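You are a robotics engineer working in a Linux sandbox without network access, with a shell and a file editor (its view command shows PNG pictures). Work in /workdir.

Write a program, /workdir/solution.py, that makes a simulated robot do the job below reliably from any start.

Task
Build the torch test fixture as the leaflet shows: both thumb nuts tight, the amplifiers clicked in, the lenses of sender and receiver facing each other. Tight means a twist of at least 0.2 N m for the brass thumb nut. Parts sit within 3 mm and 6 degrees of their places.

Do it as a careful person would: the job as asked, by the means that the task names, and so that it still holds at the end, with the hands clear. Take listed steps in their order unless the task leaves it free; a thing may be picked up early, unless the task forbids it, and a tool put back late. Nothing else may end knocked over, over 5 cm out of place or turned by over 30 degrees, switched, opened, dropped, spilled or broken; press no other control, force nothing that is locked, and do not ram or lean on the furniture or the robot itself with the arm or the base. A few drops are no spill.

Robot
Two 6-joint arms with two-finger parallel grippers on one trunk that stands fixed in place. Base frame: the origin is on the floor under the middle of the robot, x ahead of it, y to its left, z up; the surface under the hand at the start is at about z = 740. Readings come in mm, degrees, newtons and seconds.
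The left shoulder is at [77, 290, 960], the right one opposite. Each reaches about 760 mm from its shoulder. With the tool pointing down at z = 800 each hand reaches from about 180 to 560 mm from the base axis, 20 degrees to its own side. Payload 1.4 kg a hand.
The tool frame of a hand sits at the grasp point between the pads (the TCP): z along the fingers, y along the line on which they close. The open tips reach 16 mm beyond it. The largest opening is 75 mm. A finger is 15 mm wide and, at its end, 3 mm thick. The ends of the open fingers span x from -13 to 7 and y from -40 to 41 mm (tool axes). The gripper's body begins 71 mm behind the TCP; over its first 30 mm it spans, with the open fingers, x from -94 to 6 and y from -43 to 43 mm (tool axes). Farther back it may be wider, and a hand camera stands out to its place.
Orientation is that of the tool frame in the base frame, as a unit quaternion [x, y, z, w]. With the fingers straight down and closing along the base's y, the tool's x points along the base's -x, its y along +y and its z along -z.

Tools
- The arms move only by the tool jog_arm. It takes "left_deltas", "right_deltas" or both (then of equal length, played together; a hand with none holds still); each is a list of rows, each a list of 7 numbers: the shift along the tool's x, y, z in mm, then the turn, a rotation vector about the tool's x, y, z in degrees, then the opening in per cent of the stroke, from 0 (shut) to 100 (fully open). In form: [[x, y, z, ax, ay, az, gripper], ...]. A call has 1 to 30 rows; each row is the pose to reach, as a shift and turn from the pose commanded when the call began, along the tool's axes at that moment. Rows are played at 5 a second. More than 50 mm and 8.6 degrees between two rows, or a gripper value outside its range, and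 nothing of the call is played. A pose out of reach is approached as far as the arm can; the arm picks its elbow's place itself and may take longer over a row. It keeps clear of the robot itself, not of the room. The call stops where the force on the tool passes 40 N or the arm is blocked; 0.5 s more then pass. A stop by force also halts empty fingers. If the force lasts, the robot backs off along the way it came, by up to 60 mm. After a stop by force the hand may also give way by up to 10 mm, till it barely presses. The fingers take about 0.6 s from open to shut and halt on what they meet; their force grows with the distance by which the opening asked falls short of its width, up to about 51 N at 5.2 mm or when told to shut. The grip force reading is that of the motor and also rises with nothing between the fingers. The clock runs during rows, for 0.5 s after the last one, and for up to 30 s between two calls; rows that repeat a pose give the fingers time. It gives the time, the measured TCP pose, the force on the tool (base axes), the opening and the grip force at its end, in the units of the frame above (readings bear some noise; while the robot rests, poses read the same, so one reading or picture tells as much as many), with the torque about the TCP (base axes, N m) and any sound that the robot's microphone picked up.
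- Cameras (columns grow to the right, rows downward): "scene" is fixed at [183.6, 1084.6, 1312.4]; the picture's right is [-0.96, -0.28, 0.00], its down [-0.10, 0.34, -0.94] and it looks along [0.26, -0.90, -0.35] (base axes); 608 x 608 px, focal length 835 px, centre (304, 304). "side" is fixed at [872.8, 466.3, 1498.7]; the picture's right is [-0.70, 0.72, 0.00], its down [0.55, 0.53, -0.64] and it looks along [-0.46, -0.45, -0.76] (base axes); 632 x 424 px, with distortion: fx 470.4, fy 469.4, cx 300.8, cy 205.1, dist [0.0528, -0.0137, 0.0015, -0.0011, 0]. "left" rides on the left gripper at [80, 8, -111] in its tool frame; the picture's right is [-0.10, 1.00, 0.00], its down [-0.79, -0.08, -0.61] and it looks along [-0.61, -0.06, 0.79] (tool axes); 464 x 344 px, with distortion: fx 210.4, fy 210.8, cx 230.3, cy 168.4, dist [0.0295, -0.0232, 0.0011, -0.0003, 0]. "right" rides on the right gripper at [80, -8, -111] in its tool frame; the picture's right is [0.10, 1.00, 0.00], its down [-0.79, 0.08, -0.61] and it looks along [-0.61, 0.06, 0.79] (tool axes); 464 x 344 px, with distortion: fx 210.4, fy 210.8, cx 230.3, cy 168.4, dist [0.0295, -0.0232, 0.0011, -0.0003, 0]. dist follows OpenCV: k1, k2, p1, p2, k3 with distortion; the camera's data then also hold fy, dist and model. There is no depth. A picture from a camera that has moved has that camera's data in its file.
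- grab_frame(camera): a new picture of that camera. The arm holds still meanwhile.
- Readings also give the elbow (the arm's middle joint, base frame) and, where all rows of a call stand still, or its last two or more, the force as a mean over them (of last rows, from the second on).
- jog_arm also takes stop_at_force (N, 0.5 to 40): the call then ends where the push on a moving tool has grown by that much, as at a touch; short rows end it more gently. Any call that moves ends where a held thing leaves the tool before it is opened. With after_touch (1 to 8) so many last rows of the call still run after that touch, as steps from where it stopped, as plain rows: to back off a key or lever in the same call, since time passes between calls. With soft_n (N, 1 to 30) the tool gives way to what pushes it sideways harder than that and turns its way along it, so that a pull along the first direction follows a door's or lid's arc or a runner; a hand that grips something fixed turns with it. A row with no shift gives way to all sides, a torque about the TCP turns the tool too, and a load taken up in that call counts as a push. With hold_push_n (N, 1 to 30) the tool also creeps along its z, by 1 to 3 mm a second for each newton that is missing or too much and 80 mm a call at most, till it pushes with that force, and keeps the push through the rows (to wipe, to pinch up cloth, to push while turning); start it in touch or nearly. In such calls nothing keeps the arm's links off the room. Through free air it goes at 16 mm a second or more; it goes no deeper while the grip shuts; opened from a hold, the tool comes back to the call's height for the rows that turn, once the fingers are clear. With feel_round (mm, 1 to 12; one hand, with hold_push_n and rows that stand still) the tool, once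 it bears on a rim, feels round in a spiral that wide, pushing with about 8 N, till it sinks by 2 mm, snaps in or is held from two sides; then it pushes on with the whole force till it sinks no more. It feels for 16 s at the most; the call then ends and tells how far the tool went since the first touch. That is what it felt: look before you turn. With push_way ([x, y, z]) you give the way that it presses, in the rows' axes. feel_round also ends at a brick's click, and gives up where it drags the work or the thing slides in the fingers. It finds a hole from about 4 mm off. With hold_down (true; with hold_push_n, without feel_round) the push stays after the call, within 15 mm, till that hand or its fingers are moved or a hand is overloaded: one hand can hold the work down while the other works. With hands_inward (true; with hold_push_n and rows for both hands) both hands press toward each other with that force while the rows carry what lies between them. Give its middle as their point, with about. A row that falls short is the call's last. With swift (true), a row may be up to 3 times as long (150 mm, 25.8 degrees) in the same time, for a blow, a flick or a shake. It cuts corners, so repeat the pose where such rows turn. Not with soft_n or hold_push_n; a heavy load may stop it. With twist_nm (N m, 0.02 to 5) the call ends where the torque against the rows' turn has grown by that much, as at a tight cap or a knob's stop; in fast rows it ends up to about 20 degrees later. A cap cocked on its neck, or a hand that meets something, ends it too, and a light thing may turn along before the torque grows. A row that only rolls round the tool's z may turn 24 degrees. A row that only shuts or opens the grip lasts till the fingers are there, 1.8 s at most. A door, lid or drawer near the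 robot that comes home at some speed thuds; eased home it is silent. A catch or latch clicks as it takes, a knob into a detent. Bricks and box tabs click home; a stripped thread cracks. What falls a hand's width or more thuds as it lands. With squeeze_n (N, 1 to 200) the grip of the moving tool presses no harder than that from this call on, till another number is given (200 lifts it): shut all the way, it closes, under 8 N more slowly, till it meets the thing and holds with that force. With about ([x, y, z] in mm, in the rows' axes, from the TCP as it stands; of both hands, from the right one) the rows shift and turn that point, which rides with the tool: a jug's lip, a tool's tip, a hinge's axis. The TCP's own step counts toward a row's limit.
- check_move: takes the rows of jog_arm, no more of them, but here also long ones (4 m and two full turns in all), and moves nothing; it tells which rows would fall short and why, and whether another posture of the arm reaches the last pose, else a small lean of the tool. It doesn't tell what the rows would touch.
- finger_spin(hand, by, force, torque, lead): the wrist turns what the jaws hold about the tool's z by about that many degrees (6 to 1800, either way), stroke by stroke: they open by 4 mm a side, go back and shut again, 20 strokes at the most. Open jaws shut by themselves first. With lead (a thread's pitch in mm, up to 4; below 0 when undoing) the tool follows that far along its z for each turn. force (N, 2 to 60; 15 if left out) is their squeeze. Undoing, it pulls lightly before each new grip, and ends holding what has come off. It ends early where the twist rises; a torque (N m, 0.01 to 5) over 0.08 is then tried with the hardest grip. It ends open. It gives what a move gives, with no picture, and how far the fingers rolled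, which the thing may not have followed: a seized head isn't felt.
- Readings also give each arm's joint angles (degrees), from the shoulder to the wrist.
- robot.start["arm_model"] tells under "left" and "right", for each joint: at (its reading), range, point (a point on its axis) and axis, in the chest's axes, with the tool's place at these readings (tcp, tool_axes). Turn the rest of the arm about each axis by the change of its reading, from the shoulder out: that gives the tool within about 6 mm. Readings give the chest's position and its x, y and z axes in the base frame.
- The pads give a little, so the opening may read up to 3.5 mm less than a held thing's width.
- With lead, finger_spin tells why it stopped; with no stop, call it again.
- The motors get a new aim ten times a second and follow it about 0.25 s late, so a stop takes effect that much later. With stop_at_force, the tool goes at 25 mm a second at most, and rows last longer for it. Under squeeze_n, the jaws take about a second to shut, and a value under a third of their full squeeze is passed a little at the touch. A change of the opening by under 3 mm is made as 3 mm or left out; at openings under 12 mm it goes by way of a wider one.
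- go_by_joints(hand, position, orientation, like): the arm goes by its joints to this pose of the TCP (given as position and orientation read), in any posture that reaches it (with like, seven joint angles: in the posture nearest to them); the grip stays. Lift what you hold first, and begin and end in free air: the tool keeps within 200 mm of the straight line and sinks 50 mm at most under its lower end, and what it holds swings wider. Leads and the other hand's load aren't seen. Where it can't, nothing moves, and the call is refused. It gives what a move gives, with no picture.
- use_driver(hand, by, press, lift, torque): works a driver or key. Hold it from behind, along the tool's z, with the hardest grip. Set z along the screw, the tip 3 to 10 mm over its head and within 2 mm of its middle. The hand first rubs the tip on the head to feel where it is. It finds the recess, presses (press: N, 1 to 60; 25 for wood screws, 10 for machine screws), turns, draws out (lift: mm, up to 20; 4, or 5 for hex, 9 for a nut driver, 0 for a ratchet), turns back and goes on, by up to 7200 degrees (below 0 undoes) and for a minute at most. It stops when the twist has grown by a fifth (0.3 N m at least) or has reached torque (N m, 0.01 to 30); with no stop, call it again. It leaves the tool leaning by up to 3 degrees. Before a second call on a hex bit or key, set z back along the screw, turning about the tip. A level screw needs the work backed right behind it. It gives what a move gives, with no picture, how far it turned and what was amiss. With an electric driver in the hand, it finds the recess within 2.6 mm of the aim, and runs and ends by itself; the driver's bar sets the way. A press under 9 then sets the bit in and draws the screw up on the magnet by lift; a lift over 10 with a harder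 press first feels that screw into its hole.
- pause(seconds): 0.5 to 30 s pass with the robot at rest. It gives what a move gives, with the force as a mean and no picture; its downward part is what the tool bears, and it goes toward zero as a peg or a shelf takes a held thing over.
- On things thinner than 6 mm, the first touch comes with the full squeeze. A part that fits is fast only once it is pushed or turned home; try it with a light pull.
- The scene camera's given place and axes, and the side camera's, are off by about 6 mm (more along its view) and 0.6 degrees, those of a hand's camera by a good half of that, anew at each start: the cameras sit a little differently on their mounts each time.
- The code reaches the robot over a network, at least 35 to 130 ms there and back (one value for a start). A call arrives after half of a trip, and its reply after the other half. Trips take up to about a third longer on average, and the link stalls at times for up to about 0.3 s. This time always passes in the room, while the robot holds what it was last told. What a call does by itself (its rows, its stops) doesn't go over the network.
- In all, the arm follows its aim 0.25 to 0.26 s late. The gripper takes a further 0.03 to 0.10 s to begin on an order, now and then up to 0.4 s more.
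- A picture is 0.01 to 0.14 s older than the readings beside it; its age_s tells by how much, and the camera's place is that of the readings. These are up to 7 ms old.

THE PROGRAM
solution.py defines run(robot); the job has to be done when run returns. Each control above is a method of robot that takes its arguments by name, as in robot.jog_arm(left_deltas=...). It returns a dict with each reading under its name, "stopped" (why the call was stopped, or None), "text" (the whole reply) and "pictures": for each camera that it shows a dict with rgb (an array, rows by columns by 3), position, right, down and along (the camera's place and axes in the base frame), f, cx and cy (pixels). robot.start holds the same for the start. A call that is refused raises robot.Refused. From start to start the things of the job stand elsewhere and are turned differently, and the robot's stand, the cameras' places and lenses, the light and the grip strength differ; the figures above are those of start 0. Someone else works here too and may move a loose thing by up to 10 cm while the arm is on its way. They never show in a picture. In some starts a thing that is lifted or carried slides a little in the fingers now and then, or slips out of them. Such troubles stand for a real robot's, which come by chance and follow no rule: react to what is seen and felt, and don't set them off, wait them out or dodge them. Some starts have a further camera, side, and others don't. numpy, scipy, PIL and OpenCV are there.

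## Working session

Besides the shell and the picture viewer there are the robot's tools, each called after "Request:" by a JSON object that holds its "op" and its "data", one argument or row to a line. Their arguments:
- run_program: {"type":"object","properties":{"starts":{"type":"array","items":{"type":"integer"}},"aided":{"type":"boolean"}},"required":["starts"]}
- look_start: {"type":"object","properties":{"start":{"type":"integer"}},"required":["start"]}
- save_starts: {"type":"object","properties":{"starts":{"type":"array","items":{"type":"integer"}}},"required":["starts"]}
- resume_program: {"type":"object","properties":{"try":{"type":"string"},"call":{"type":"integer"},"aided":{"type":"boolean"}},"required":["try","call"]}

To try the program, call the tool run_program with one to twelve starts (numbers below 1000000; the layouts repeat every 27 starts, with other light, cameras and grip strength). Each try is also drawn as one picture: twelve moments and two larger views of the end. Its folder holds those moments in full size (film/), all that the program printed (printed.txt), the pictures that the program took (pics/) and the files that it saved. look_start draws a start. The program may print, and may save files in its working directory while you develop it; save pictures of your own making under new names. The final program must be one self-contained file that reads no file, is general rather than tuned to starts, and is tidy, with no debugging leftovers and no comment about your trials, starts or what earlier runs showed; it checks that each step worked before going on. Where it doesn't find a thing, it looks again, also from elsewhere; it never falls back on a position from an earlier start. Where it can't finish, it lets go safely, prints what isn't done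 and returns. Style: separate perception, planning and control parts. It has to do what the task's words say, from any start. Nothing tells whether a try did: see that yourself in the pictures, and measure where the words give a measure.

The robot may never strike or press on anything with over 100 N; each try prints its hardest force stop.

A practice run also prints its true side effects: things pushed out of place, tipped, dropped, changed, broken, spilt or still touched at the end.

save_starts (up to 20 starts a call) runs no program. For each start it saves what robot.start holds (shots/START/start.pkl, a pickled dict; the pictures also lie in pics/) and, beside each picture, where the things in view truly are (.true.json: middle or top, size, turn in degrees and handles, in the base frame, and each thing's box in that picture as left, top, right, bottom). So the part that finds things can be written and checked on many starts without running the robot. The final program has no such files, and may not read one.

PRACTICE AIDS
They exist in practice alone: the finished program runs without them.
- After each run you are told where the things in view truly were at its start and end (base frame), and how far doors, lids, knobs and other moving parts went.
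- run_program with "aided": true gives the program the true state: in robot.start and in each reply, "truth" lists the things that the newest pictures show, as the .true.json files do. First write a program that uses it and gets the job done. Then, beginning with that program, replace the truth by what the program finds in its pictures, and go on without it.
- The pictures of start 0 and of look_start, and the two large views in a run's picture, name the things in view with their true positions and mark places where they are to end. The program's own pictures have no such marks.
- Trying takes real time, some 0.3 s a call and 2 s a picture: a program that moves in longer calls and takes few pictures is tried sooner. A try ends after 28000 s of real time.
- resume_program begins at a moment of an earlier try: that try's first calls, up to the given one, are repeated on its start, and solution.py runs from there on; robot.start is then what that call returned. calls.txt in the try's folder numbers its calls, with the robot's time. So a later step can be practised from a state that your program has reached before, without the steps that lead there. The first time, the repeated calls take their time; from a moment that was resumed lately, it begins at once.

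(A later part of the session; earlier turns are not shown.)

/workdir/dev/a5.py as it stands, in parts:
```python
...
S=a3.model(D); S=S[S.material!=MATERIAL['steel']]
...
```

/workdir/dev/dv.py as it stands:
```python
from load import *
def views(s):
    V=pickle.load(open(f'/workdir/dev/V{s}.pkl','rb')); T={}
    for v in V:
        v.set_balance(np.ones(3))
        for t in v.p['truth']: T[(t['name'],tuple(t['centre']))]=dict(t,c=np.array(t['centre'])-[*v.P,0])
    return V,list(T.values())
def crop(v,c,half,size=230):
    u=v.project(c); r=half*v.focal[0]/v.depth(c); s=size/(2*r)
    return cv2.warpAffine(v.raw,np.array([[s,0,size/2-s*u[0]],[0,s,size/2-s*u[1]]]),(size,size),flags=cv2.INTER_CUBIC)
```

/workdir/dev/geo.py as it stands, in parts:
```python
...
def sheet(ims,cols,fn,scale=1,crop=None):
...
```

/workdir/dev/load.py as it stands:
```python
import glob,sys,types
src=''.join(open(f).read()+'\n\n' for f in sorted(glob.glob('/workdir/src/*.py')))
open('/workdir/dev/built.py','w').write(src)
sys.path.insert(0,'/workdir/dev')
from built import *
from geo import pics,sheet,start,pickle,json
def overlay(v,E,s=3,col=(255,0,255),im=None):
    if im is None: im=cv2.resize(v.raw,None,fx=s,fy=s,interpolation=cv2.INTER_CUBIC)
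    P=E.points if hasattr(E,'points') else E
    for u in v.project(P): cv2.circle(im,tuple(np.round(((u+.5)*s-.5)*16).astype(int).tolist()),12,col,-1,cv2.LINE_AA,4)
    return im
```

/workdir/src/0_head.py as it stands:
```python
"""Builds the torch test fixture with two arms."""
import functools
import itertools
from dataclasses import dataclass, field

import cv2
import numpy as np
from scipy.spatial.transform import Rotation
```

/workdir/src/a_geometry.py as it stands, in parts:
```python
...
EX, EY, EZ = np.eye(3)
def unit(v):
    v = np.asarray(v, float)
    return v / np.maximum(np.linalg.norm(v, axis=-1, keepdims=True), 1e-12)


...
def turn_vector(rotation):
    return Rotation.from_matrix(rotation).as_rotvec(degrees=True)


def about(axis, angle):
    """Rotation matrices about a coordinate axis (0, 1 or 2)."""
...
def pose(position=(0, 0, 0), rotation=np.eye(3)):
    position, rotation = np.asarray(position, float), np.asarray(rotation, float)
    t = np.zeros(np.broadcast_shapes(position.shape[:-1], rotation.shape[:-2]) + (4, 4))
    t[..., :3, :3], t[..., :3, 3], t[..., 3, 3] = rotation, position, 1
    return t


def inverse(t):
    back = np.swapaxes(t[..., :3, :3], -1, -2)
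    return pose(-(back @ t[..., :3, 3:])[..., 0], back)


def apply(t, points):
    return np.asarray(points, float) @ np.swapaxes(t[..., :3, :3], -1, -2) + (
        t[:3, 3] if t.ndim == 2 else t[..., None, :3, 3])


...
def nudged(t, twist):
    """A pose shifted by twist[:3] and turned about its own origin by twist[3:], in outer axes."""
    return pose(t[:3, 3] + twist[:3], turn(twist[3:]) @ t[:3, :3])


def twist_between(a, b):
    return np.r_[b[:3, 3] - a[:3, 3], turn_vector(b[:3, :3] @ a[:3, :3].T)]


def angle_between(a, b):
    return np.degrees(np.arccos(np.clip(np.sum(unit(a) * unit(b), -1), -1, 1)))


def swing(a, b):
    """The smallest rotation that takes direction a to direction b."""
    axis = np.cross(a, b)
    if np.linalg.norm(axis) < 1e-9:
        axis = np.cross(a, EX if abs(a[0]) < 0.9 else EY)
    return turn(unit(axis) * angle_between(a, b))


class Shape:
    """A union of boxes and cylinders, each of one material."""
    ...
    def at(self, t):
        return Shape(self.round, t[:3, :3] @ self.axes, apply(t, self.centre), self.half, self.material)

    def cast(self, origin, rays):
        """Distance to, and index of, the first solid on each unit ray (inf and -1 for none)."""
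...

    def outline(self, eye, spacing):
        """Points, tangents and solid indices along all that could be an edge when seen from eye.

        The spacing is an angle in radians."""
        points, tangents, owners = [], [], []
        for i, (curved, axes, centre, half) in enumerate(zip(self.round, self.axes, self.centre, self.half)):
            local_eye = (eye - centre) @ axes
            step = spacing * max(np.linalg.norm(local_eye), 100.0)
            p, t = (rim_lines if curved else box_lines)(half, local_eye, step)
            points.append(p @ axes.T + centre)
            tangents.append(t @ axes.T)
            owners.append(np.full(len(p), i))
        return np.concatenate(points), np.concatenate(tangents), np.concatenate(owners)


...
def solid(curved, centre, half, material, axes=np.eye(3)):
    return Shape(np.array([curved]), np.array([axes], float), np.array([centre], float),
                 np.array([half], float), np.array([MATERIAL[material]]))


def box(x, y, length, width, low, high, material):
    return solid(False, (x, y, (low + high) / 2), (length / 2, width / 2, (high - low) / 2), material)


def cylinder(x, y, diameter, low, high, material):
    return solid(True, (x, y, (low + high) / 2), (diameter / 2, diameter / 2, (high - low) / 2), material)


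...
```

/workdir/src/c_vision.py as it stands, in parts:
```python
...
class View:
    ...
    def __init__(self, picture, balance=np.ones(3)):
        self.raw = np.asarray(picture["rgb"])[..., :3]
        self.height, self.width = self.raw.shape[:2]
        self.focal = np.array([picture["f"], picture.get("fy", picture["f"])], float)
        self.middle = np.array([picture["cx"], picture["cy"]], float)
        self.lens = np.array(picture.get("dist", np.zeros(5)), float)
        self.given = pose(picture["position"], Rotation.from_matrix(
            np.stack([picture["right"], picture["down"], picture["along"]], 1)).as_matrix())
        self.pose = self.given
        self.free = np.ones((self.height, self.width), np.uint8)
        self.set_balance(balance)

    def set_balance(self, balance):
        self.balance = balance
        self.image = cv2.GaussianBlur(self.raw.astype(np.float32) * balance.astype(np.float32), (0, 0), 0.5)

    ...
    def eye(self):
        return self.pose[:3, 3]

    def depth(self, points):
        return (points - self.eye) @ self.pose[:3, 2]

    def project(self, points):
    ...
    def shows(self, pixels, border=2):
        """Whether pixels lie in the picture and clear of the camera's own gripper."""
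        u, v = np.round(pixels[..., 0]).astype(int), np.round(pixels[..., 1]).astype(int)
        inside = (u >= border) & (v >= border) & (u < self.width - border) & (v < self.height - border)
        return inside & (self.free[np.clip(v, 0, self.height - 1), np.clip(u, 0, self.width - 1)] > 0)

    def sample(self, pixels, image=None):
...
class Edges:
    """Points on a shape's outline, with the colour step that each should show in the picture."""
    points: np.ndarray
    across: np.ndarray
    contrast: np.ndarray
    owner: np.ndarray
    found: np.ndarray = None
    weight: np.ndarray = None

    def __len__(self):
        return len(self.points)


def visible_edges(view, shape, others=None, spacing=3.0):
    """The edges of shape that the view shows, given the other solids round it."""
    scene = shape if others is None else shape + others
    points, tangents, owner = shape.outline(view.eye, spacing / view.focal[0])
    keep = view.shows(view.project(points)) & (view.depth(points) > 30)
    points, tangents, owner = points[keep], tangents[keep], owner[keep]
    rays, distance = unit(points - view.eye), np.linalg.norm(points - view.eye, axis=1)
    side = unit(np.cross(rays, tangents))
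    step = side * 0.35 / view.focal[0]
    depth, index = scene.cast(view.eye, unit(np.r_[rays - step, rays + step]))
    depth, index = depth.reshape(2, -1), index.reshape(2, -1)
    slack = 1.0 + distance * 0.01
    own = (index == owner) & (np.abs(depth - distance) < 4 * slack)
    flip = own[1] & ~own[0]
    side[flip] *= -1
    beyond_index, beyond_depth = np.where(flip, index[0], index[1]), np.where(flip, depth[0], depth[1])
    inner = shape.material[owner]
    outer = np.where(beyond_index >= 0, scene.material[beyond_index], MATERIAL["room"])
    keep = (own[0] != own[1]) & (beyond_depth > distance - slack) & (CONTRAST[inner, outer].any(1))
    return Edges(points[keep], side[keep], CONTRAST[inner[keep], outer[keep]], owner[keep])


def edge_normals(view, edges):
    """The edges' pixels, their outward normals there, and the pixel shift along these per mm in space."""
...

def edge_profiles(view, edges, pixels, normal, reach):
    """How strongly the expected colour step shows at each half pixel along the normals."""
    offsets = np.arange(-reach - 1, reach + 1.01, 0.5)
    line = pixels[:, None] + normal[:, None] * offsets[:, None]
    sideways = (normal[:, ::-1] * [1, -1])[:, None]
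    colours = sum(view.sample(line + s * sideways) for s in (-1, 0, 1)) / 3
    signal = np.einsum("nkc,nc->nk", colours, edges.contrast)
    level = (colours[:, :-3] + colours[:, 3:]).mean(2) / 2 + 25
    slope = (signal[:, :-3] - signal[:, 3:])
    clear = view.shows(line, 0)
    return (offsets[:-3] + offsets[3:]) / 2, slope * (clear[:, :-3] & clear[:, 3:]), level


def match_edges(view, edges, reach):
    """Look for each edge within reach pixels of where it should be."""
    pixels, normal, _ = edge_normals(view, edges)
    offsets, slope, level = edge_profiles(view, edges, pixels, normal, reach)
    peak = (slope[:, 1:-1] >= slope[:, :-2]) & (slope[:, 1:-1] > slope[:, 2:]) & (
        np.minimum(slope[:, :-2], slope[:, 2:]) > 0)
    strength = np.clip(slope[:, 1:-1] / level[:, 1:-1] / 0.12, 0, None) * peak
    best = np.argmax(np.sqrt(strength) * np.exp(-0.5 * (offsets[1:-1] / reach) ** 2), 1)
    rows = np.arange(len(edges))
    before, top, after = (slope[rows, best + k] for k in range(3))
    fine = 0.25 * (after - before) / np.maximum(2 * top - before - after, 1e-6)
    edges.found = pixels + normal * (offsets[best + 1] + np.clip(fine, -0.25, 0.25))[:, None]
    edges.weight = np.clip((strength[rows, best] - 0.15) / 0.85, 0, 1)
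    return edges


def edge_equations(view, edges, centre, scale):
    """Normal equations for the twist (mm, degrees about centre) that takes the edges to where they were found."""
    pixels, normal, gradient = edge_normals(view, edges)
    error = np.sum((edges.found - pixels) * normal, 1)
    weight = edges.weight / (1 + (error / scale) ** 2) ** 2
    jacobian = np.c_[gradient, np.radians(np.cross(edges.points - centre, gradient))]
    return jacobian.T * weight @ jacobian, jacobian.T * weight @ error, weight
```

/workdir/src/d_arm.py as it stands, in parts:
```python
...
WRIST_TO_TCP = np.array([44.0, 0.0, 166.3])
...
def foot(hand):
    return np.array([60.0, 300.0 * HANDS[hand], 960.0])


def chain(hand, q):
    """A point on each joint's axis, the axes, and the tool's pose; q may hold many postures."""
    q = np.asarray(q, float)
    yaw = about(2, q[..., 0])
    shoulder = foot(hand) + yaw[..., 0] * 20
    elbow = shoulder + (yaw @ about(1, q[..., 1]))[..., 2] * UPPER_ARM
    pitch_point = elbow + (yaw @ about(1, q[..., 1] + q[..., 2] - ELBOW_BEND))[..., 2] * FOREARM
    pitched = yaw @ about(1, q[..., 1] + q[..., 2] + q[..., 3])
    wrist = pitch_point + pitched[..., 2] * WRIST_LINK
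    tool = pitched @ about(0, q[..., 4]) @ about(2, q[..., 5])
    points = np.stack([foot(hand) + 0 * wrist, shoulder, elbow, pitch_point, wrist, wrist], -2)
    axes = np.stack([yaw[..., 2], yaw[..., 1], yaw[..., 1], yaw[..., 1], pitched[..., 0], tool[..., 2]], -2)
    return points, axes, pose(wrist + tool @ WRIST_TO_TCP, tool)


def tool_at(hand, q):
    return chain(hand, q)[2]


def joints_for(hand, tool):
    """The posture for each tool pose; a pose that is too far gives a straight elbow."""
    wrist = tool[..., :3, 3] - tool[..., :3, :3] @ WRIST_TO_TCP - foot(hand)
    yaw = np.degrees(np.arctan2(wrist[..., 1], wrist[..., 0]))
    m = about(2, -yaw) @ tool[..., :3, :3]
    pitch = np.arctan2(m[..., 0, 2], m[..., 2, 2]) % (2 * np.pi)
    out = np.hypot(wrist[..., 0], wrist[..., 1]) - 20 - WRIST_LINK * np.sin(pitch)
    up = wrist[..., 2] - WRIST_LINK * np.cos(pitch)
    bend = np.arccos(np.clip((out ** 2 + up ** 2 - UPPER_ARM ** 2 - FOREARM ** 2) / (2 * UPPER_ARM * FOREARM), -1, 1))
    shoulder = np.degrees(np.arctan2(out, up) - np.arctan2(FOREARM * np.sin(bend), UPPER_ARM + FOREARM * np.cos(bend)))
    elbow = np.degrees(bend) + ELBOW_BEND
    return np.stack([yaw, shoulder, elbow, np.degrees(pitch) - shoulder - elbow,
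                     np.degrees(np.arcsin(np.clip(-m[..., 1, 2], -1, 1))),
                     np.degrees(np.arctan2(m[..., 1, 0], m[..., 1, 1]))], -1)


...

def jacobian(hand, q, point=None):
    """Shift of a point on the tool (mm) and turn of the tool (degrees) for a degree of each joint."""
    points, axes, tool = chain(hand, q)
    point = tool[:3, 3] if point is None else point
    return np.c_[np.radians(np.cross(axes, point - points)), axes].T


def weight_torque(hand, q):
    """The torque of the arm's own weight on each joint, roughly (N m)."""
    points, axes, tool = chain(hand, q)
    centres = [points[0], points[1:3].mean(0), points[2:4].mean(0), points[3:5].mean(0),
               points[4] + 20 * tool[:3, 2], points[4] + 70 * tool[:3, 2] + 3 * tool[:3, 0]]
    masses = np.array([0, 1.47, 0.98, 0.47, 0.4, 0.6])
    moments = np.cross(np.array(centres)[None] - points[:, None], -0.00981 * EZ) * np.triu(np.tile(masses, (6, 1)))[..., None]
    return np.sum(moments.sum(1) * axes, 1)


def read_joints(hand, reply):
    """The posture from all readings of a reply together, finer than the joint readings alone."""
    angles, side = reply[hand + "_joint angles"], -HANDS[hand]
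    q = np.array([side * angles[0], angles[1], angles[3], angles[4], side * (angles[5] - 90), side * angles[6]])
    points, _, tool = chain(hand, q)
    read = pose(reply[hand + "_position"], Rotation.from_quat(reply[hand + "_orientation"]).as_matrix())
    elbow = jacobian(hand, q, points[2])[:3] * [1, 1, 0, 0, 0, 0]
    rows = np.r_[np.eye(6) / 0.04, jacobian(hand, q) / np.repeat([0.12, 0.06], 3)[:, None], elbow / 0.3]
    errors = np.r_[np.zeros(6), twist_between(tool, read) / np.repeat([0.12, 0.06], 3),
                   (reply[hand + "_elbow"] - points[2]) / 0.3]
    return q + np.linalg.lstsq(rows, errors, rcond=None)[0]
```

View /workdir/v/a.png

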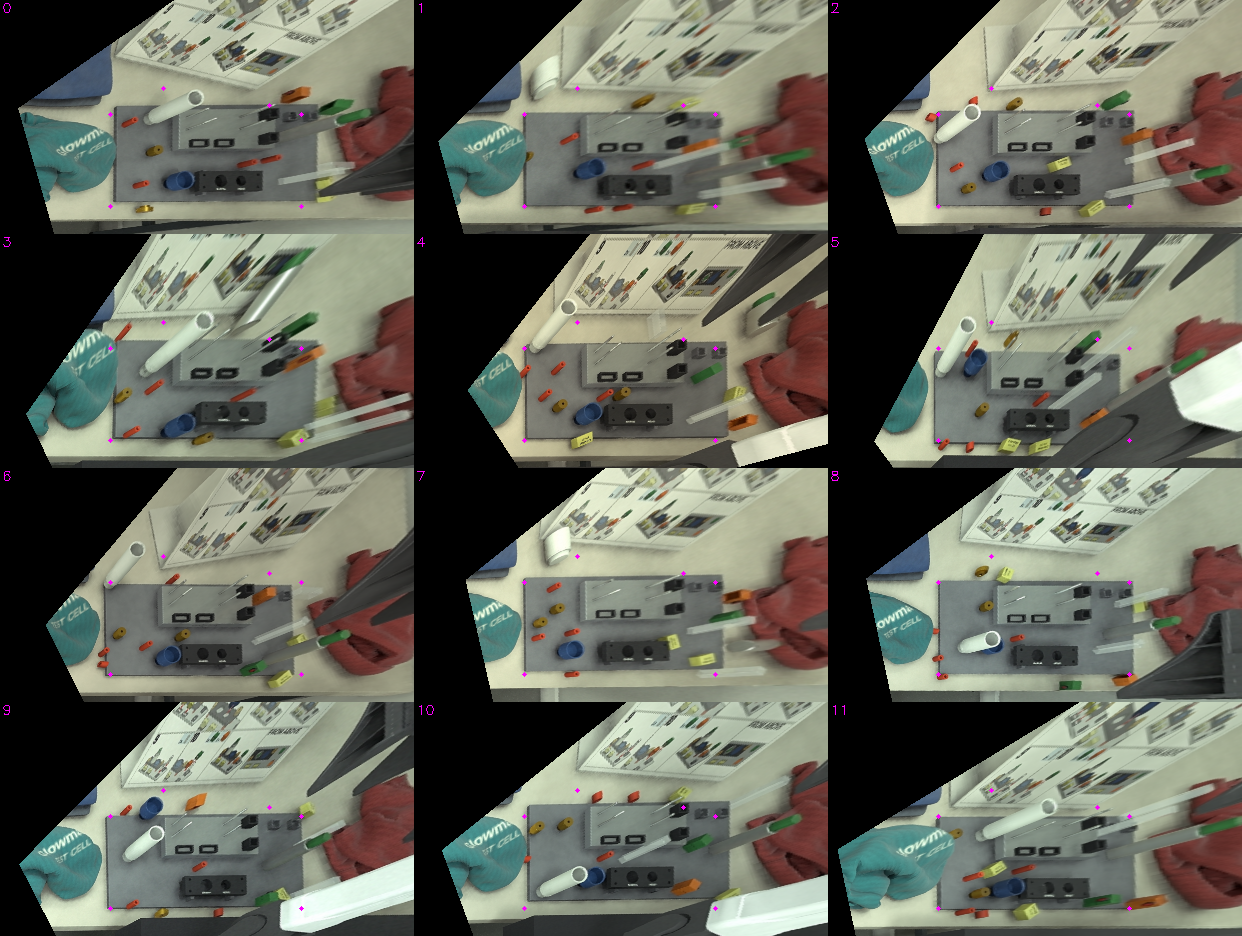

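```bash
cd /workdir
python3 - <<'E'
s=open('/workdir/src/a_geometry.py').read()
s=s.replace('''    def outline(self, eye, spacing):''','''    def lowest(self):
        upward = np.abs(self.axes[:, 2]) * self.half
        drop = np.where(self.round, np.hypot(upward[:, 0], upward[:, 1]) + upward[:, 2], upward.sum(1))
        return np.min(self.centre[:, 2] - drop)

    def skin(self, rings=3):
        """Points on rings round each solid."""
        angle = np.radians(np.arange(0, 360, 45))
        circle = np.c_[np.cos(angle), np.sin(angle)]
        points = []
        for curved, axes, centre, half in zip(self.round, self.axes, self.centre, self.half):
            ring = circle if curved else np.round(circle)
            local = [np.c_[ring, np.full(len(ring), z)] for z in np.linspace(-1, 1, rings)]
            points.append(np.concatenate(local) * half @ axes.T + centre)
        return np.concatenate(points)

    def outline(self, eye, spacing):''')
s=s.replace('''def twist_between(a, b):
    return np.r_[b[:3, 3] - a[:3, 3], turn_vector(b[:3, :3] @ a[:3, :3].T)]
''','''def twist_between(a, b):
    rotation = b[..., :3, :3] @ np.swapaxes(a[..., :3, :3], -1, -2)
    return np.concatenate([b[..., :3, 3] - a[..., :3, 3], turn_vector(rotation)], -1)


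def carry_over(offset):
    """Takes a twist about one point to the same twist about a point that lies offset from it."""
    matrix = np.eye(6)
    matrix[:3, 3:] = np.radians(np.cross(np.eye(3), offset)).T
    return matrix


def doubt_of(shift, rotation, axes=np.eye(3)):
    """The covariance of a twist, from its deviations along and about the given axes."""
    both = np.kron(np.eye(2), axes) * np.r_[np.ones(3) * shift, np.ones(3) * rotation]
    return both @ both.T
''')
open('/workdir/src/a_geometry.py','w').write(s)

s=open('/workdir/src/d_arm.py').read()
s=s.replace('''def chain(hand, q):
    """A point on each joint's axis, the axes, and the tool's pose; q may hold many postures."""''','''def chain(q):
    """A point on each joint's axis, the axes, and the tool's pose, seen from the arm's foot."""''')
s=s.replace("shoulder = foot(hand) + yaw","shoulder = yaw").replace("[foot(hand) + 0 * wrist,","[0 * wrist,")
s=s.replace("def tool_at(hand, q):\n    return chain(hand, q)[2]","def tool_at(q):\n    return chain(q)[2]")
s=s.replace("def joints_for(hand, tool):","def joints_for(tool):").replace(" @ WRIST_TO_TCP - foot(hand)"," @ WRIST_TO_TCP")
s=s.replace("def jacobian(hand, q, point=None):","def jacobian(q, point=None):").replace("def weight_torque(hand, q):","def weight_torque(q):").replace("chain(hand, q)","chain(q)").replace("jacobian(hand, q","jacobian(q")
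s=s.replace('''read = pose(reply[hand + "_position"], Rot''','''read = pose(reply[hand + "_position"] - foot(hand), Rot''').replace('''(reply[hand + "_elbow"] - points[2])''','''(reply[hand + "_elbow"] - foot(hand) - points[2])''')
open('/workdir/src/d_arm.py','w').write(s)

s=open('/workdir/src/c_vision.py').read()
s=s[:s.index('def edge_profiles')]
s=s.replace("        self.pose = self.given\n","        self.pose, self.doubt = self.given, doubt_of(0.01, 0.01)\n")
s=s.replace('''    owner: np.ndarray
    found''','''    found''').replace(", CONTRAST[inner[keep], outer[keep]], owner[keep])",", CONTRAST[inner[keep], outer[keep]])")
s=s.replace('''        return len(self.points)
''','''        return len(self.points)

    def moved(self, t):
        return replace(self, points=apply(t, self.points), across=self.across @ t[:3, :3].T)
''')
s+='''def edge_profiles(view, edges, pixels, normal, reach):
    """How strongly the expected colour step shows at each half pixel along the normals; 1 is a clear edge."""
    offsets = np.arange(-reach - 1, reach + 1.01, 0.5)
    line = pixels[:, None] + normal[:, None] * offsets[:, None]
    sideways = (normal[:, ::-1] * [1, -1])[:, None]
    colours = sum(view.sample(line + s * sideways) for s in (-1, 0, 1)) / 3
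    step = colours[:, :-3] - colours[:, 3:]
    slope = np.where(edges.contrast[:, 3:] > 0, np.linalg.norm(step, axis=2) * edges.contrast[:, 3:],
                     np.einsum("nkc,nc->nk", step, edges.contrast[:, :3]))
    level = colours.mean((1, 2))[:, None] + 25
    clear = view.shows(line, 0)
    return (offsets[:-3] + offsets[3:]) / 2, slope / level / 0.12 * (clear[:, :-3] & clear[:, 3:])


def peaks_of(slope):
    inner = slope[:, 1:-1]
    return inner * ((inner >= slope[:, :-2]) & (inner > slope[:, 2:]) & (np.minimum(slope[:, :-2], slope[:, 2:]) > 0))


def match_edges(view, edges, reach):
    """Look for each edge within reach pixels of where it should be."""
    pixels, normal, _ = edge_normals(view, edges)
    offsets, slope = edge_profiles(view, edges, pixels, normal, reach)
    strength = peaks_of(slope)
    best = np.argmax(np.sqrt(strength) * np.exp(-0.5 * (offsets[1:-1] / reach) ** 2), 1)
    rows = np.arange(len(edges))
    before, top, after = (slope[rows, best + k] for k in range(3))
    fine = 0.25 * (after - before) / np.maximum(2 * top - before - after, 1e-6)
    edges.found = pixels + normal * (offsets[best + 1] + np.clip(fine, -0.25, 0.25))[:, None]
    edges.weight = np.clip((strength[rows, best] - 0.15) / 0.85, 0, 1)
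    return edges


def edge_jacobian(edges, gradient, centre):
    return np.c_[gradient, np.radians(np.cross(edges.points - centre, gradient))]


def edge_equations(view, edges, centre, scale):
    """Normal equations for the twist (mm, degrees about centre) that takes the edges to where they were found."""
    pixels, normal, gradient = edge_normals(view, edges)
    error = np.sum((edges.found - pixels) * normal, 1)
    weight = edges.weight / (1 + (error / scale) ** 2) ** 2
    jacobian = edge_jacobian(edges, gradient, centre)
    return jacobian.T * weight @ jacobian / scale ** 2, jacobian.T * weight @ error / scale ** 2, weight


@dataclass
class Fit:
    """A pose found in pictures, what the edges tell about it, and how many of those expected were seen."""
    pose: np.ndarray
    information: np.ndarray
    seen: float
    expected: int

    @property
    def share(self):
        return self.seen / (self.expected + 5)


def align(views, shape, guess, doubt, others=None, reaches=(6, 4, 2.5, 1.5), start=None, spacing=3.0):
    """Move a shape from its guessed pose until its edges lie on those in the views.

    Each view may be off by its own doubt, so each gets a slack of its own."""
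    current, trust = guess if start is None else start, np.linalg.inv(doubt)
    slack = np.zeros((len(views), 6))
    levers = [carry_over(guess[:3, 3] - view.eye) for view in views]
    give = [lever @ view.doubt @ lever.T for lever, view in zip(levers, views)]
    for reach in reaches:
        places = [nudged(current, s) for s in slack]
        matched = [match_edges(view, visible_edges(view, shape.at(place), others, spacing), reach).moved(inverse(place))
                   for view, place in zip(views, places)]
        for _ in range(2):
            terms, seen = [], 0.0
            for view, edges, s, g in zip(views, matched, slack, give):
                place = nudged(current, s)
                matrix, vector, weight = edge_equations(view, edges.moved(place), place[:3, 3], 0.45 + 0.33 * reach)
                softened = np.linalg.inv(np.eye(6) + matrix @ g)
                terms.append((softened @ matrix, softened @ (vector + matrix @ s)))
                seen += weight.sum()
            information = sum(matrix for matrix, _ in terms)
            step = np.linalg.solve(information + trust,
                                   sum(vector for _, vector in terms) - trust @ twist_between(guess, current))
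            slack = np.array([g @ (vector - matrix @ step) for g, (matrix, vector) in zip(give, terms)])
            current = nudged(current, step)
    return Fit(current, information, seen, sum(map(len, matched)))


def search(view, shape, guess, doubt, others, reach, keep=3):
    """A few promising poses to start from, for a shape that may lie up to reach pixels off."""
    edges = visible_edges(view, shape.at(guess), others, 7.0)
    if len(edges) < 10:
        return [guess]
    pixels, normal, gradient = edge_normals(view, edges)
    offsets, slope = edge_profiles(view, edges, pixels, normal, reach)
    strength = np.clip(peaks_of(slope), 0, 1).astype(np.float32)
    jacobian, root = edge_jacobian(edges, gradient, guess[:3, 3]), np.linalg.cholesky(doubt)
    random, rows = np.random.default_rng(0), np.arange(len(edges))
    best = np.zeros((1, 6))
    for scatter, blur, count in ((1.2, 3.0, 3000), (0.3, 1.8, 1200), (0.12, 1.0, 1200)):
        smooth = cv2.GaussianBlur(strength, (0, 1), 2 * blur) * 5 * blur
        draws = best[np.arange(count) % len(best)] + scatter * random.normal(size=(count, 6))
        columns = np.round((draws @ root.T @ jacobian.T - offsets[1]) * 2).astype(int)
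        inside = (columns >= 0) & (columns < smooth.shape[1])
        score = np.sum(np.minimum(smooth, 1)[rows, columns * inside] * inside, 1) - 0.5 * np.sum(draws ** 2, 1)
        best = draws[np.argsort(-score)[:24]]
    return [nudged(guess, root @ draw) for draw in best[::len(best) // keep]]


def locate_camera(view, landmarks, others, doubt):
    """Where the camera stands, from the landmarks in its picture; the fit's pose is the camera's."""
    origin = pose(view.eye)
    shape, exact = landmarks.at(inverse(origin)), copy.copy(view)
    exact.doubt = doubt_of(0.001, 0.001)
    blur = view.focal[0] * (np.sqrt(np.trace(doubt[:3, :3])) / 250 + np.radians(np.sqrt(np.trace(doubt[3:, 3:]))))
    starts = search(exact, shape, origin, doubt, others, min(int(2.2 * blur), 45)) if blur > 3.5 else [origin]
    fit = max((align([exact], shape, origin, doubt, others, (5, 3, 1.5), start, 4.0) for start in starts),
              key=lambda f: f.seen)
    return replace(fit, pose=origin @ inverse(fit.pose) @ view.pose)
'''
open('/workdir/src/c_vision.py','w').write(s)
s=open('/workdir/src/0_head.py').read().replace("import functools","import copy\nimport functools").replace("dataclass, field","dataclass, field, replace")
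open('/workdir/src/0_head.py','w').write(s)
E
cat > src/b_things.py <<'E'
# ----------------------------------------------------------------------------
# The things of the job, in the fixture's frame: origin under the middle of the base, x away from the robot
# ----------------------------------------------------------------------------
COLOURS = dict(room=(0, 0, 0), table=(190, 190, 165), mat=(105, 105, 110), cradle=(105, 105, 110),
               base=(155, 160, 160), black=(45, 45, 45), plate=(60, 60, 60), hole=(20, 20, 20), steel=(170, 170, 170),
               red=(180, 55, 45), brass=(150, 115, 30), orange=(215, 115, 45), green=(60, 135, 70),
               yellow=(200, 200, 85), blue=(45, 70, 125), white=(215, 215, 210), glass=(165, 170, 180),
               bore=(100, 100, 100))
MATERIAL = {name: i for i, name in enumerate(COLOURS)}
VIVID = ("red", "brass", "orange", "green", "yellow", "blue")


def expected_step(inner, outer):
    """The colour step at an edge between two materials: weights for a signed step, or one for a step of any sign."""
    step = np.subtract(COLOURS[inner], COLOURS[outer], dtype=float)
    if inner == outer or inner == "room":
        return np.zeros(4)
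    if inner in VIVID or outer in VIVID:
        return np.r_[unit(step - (1.0 if outer == "room" else 0.75) * step.mean()) * 0.58, 0]
    if inner == "glass":
        return np.r_[[-1.2, -0.6, 1.8] if outer == "table" else [0.5, 0.5, 0.5], 0]
    if {inner, outer} & {"steel", "white"}:
        return np.array([0, 0, 0, 0.58])
    return np.r_[unit(step) * 0.58 * (np.linalg.norm(step) > 20 and outer != "room"), 0]


CONTRAST = np.array([[expected_step(inner, outer) for outer in COLOURS] for inner in COLOURS])
TABLE_TOP, MAT_TOP, BASE_TOP = 740.0, 748.0, 760.0
E
cat > dev/models.py <<'E'
from load import *
def lens(d,l,z,a): return solid(True,(a+l/2,0,z),(d/2,d/2,l/2),'black',about(1,90.))
M={
 'buffer':(dict(d=16,h=10,b=7),lambda d,h,b:cylinder(0,0,d,-h,h,'red')+cylinder(0,0,b,-h-.02,h+.02,'hole')),
 'brass thumb nut':(dict(d=26,t=9,z=-3,u=16,l=-9,b=6),lambda d,t,z,u,l,b:cylinder(0,0,d,z,t,'brass')+cylinder(0,0,u,l,z,'brass')+cylinder(0,0,b,l-.02,t+.02,'hole')),
 'fibre amplifier':(dict(l=40,w=14,h=13.5),lambda l,w,h:box(0,0,l,w,-h,h,'yellow')),
 'head nest':(dict(d=50,t=14,z=-6,u=27,l=-14),lambda d,t,z,u,l:cylinder(0,0,d,z,t,'blue')+cylinder(0,0,u,l,z,'blue')),
 'barrel holder':(dict(d=42,t=36,z=-28,u=33,l=-36,b=34),lambda d,t,z,u,l,b:cylinder(0,0,d,z,t,'white')+cylinder(0,0,u,l,z,'white')+cylinder(0,0,b,z,t+.02,'bore')),
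 'setting gauge':(dict(d=33,l=-46,z=24,u=22,t=46),lambda d,l,z,u,t:cylinder(0,0,d,l,z,'steel')+cylinder(0,0,u,z,t,'green')),
 'acrylic post':(dict(w=18,h=33),lambda w,h:box(0,0,w,w,-h,h,'glass')),
 'beam sender':(dict(w=25,h=13,d=10,l=7,z=6),lambda w,h,d,l,z:box(0,0,w,w,-h,h,'orange')+lens(d,l,z,w/2)),
 'beam receiver':(dict(w=25,h=13,d=10,l=7,z=6),lambda w,h,d,l,z:box(0,0,w,w,-h,h,'green')+lens(d,l,z,w/2)),
}
E
cd dev; cat > /tmp/p.py <<'E'
import sys,time; sys.path.insert(0,'/workdir/dev')
from dv import *
from models import M
import a5
FIX=a5.S+a5.TAB
out=[]
def work(s):
    V,T=views(s); V=[v for v in V if v.n>120 and v.frac>.5]; out=[]
    for v in V:
        v.doubt=doubt_of(.3,.08)
        g=np.stack(np.meshgrid(np.arange(-190,70,12.),np.arange(-280,280,12.),[748.]),-1).reshape(-1,3); u=v.project(g); k=v.shows(u)
        k[k]=FIX.material[FIX.cast(v.eye,unit(g[k]-v.eye))[1]]==MATERIAL['mat']
        v.set_balance(np.array(COLOURS['mat'])/np.median(v.sample(u[k]),0))
    for t in T:
        if t['name'] not in M: continue
        D,f=M[t['name']]; S=f(**D)
        W=sorted([v for v in V if v.depth(t['c'])>50 and v.shows(v.project(t['c'])+np.array([[25,25],[-25,25],[25,-25],[-25,-25]])).all()],key=lambda v:np.linalg.norm(v.eye-t['c']))[:6]
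        if len(W)<3: continue
        best=None; t0=time.time()
        H=[]
        if t['tilt']==0: H=[about(2,t['yaw']+a) for a in ((0,90,180,270) if 'beam' in t['name'] else (0,))]
        else: H=[about(2,a)@about(1,float(t['tilt']))@about(2,b) for a in range(0,360,30) for b in ((0,90,180,270) if 'beam' in t['name'] else (90,) if 'ampl' in t['name'] else (0,))]
        fs=sorted([align(W[:3],S,pose(t['c'],R),doubt_of(2,10),FIX,(5,3)) for R in H],key=lambda f:-f.share)[:3]
        fs=[align(W,S,f.pose,doubt_of(2,10 if t['tilt'] else [.5,.5,5]),FIX,(4,2.5,1.5,1.5)) for f in fs]; b=max(fs,key=lambda f:f.share)
        out.append((s,t,b,W))
    return out
import multiprocessing as mp
R=sum(mp.Pool(2).map(work,[1,6,7,11,12,19]),[])
for o in R:
    for v in o[3]: v.image=None; v.p=None
pickle.dump(R,open('/tmp/R.pkl','wb'))
for n in M:
    print(n,' | '.join(f"{s} T{t['tilt']}/{angle_between(b.pose[:3,2],EZ):.0f} {b.share:.2f} {(b.pose[:3,3]-t['c']).round().astype(int)}".replace('  ',' ') for s,t,b,W in R if t['name']==n))
E
time python3 /tmp/p.py
```

```text
buffer 1 T0/5 0.73 [ 0 -2 -1] | 1 T0/2 0.64 [ 0 -2 0] | 1 T0/7 0.59 [-1 0 -1] | 1 T0/3 0.73 [ 0 -1 0] | 6 T90/92 0.49 [ 1 -1 0] | 6 T0/2 0.67 [0 0 0] | 6 T0/2 0.64 [ 0 0 -1] | 6 T0/8 0.64 [-1 -1 0] | 7 T0/1 0.81 [ 0 0 -2] | 7 T0/2 0.66 [ 0 -1 0] | 7 T0/2 0.65 [ 0 0 -1] | 7 T0/3 0.41 [-2 -1 -1] | 11 T0/1 0.70 [ 1 0 -2] | 11 T0/2 0.77 [ 0 0 -2] | 11 T0/2 0.73 [-1 0 -2] | 11 T0/1 0.62 [ 0 -1 -1] | 12 T0/5 0.62 [ 0 -1 0] | 12 T0/2 0.69 [0 0 0] | 12 T0/1 0.79 [ 0 -1 0] | 12 T0/2 0.71 [ 0 0 -1] | 19 T0/0 0.73 [ 0 -3 -2] | 19 T0/2 0.73 [0 0 0] | 19 T0/2 0.72 [ 0 -1 0] | 19 T0/1 0.78 [ 0 0 -2]
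brass thumb nut 1 T7/9 0.82 [ 0 -1 -2] | 1 T0/4 0.62 [ 0 -1 0] | 6 T0/4 0.57 [-1 -1 0] | 6 T90/96 0.58 [ 0 -2 0] | 7 T7/10 0.56 [0 0 0] | 7 T0/1 0.43 [-1 -1 1] | 11 T0/2 0.49 [0 0 0] | 11 T0/2 0.72 [ 0 0 -1] | 12 T7/12 0.61 [ 0 -2 1] | 12 T51/45 0.38 [ 0 0 -1] | 19 T0/2 0.79 [ 0 0 -2] | 19 T0/5 0.66 [ 1 -3 -2]
fibre amplifier 1 T90/84 0.53 [-1 1 0] | 1 T88/87 0.39 [0 0 0] | 6 T90/89 0.79 [ 0 0 -2] | 6 T90/86 0.82 [ 1 0 -2] | 7 T76/75 0.36 [0 1 0] | 11 T90/87 0.23 [ 0 0 -1] | 11 T82/83 0.25 [0 4 1] | 12 T90/91 0.79 [ 0 0 -1] | 12 T90/83 0.55 [ 1 1 -1] | 19 T90/94 0.36 [0 0 0] | 19 T109/112 0.26 [ 1 0 -3]
head nest 1 T0/1 0.30 [ 0 0 -1] | 6 T0/2 0.32 [ 1 -1 0] | 7 T0/6 0.29 [1 0 0] | 11 T27/28 0.42 [-1 -2 0] | 12 T0/2 0.33 [ 0 0 -1] | 19 T23/24 0.39 [ 1 -1 -1]
barrel holder 1 T0/4 0.46 [ 0 -1 -2] | 6 T0/1 0.63 [ 0 0 -1] | 7 T0/1 0.54 [ 0 0 -1] | 11 T0/1 0.61 [-1 -1 -2] | 12 T90/91 0.29 [2 0 0] | 19 T0/0 0.49 [-1 0 -2]
setting gauge 1 T0/0 0.62 [ 0 0 -1] | 6 T90/91 0.60 [-1 0 -3] | 7 T60/59 0.35 [ 2 0 -2] | 11 T0/0 0.57 [ 0 0 -2] | 12 T0/0 0.54 [ 0 0 -1] | 19 T0/0 0.58 [ 0 0 -1]
acrylic post 1 T90/92 0.09 [ 1 0 -3] | 1 T90/89 0.10 [ 0 0 -2] | 6 T0/1 0.77 [ 0 0 -2] | 6 T90/89 0.13 [-1 0 -4] | 7 T0/0 0.36 [0 1 2] | 7 T0/3 0.09 [ 0 1 -1] | 11 T0/2 0.18 [-1 1 0] | 11 T0/0 0.56 [-1 1 -3] | 12 T0/1 0.06 [1 1 0] | 12 T0/0 0.76 [ 0 0 -2] | 19 T0/3 0.06 [ 0 0 -2] | 19 T85/94 0.51 [-1 1 1]
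beam sender 1 T27/28 0.67 [ 2 -1 0] | 6 T90/96 0.36 [ 1 1 -2] | 7 T0/1 0.76 [ 2 -3 -2] | 11 T67/67 0.78 [-1 0 1] | 12 T24/24 0.67 [ 3 1 -1] | 19 T0/1 0.53 [ 3 2 -1]
beam receiver 1 T17/17 0.58 [ 2 -2 0] | 6 T0/3 0.40 [ 2 -3 -1] | 7 T90/88 0.50 [-2 3 -1] | 11 T27/26 0.55 [ 1 2 -1] | 12 T18/21 0.51 [2 4 0] | 19 T0/3 0.36 [ 3 1 -2]
real	0m10.730s
user	0m16.764s
sys	0m3.295s
```

```bash
cd /workdir/dev; cat >> dv.py <<'E'
def show(v,S,X,others=None,half=30,size=190):
    c=X[:3,3]; im=crop(v,c,half,size); u=v.project(c); r=half*v.focal[0]/v.depth(c); s=size/(2*r)
    if v.image is None: v.set_balance(v.balance)
    E=match_edges(v,visible_edges(v,S.at(X),others,2.),2)
    for p,w in zip(v.project(E.points),E.weight): cv2.circle(im,tuple(np.round(((p-u)*s+size/2)*16).astype(int).tolist()),14,(255,0,255) if w>.5 else (0,255,255),-1,cv2.LINE_AA,4)
    return im
E
cat > /tmp/q.py <<'E'
import sys; sys.path.insert(0,'/workdir/dev')
from dv import *
from models import M
import a5
FIX=a5.S+a5.TAB
R=pickle.load(open('/tmp/R.pkl','rb')); ims=[]
for n,s,half in (('fibre amplifier',11,32),('head nest',1,36),('brass thumb nut',12,22),('barrel holder',12,52),('acrylic post',12,45),('beam receiver',19,28)):
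    s,t,b,W=[r for r in R if r[0]==s and r[1]['name']==n][-1 if 'nut' in n else 0]; D,f=M[n]
    ims+=[show(v,f(**D),b.pose,FIX,half,200) for v in W[:3]]
sheet(ims,6,'a')
E
python3 /tmp/q.py
```

```text
(no output)
```

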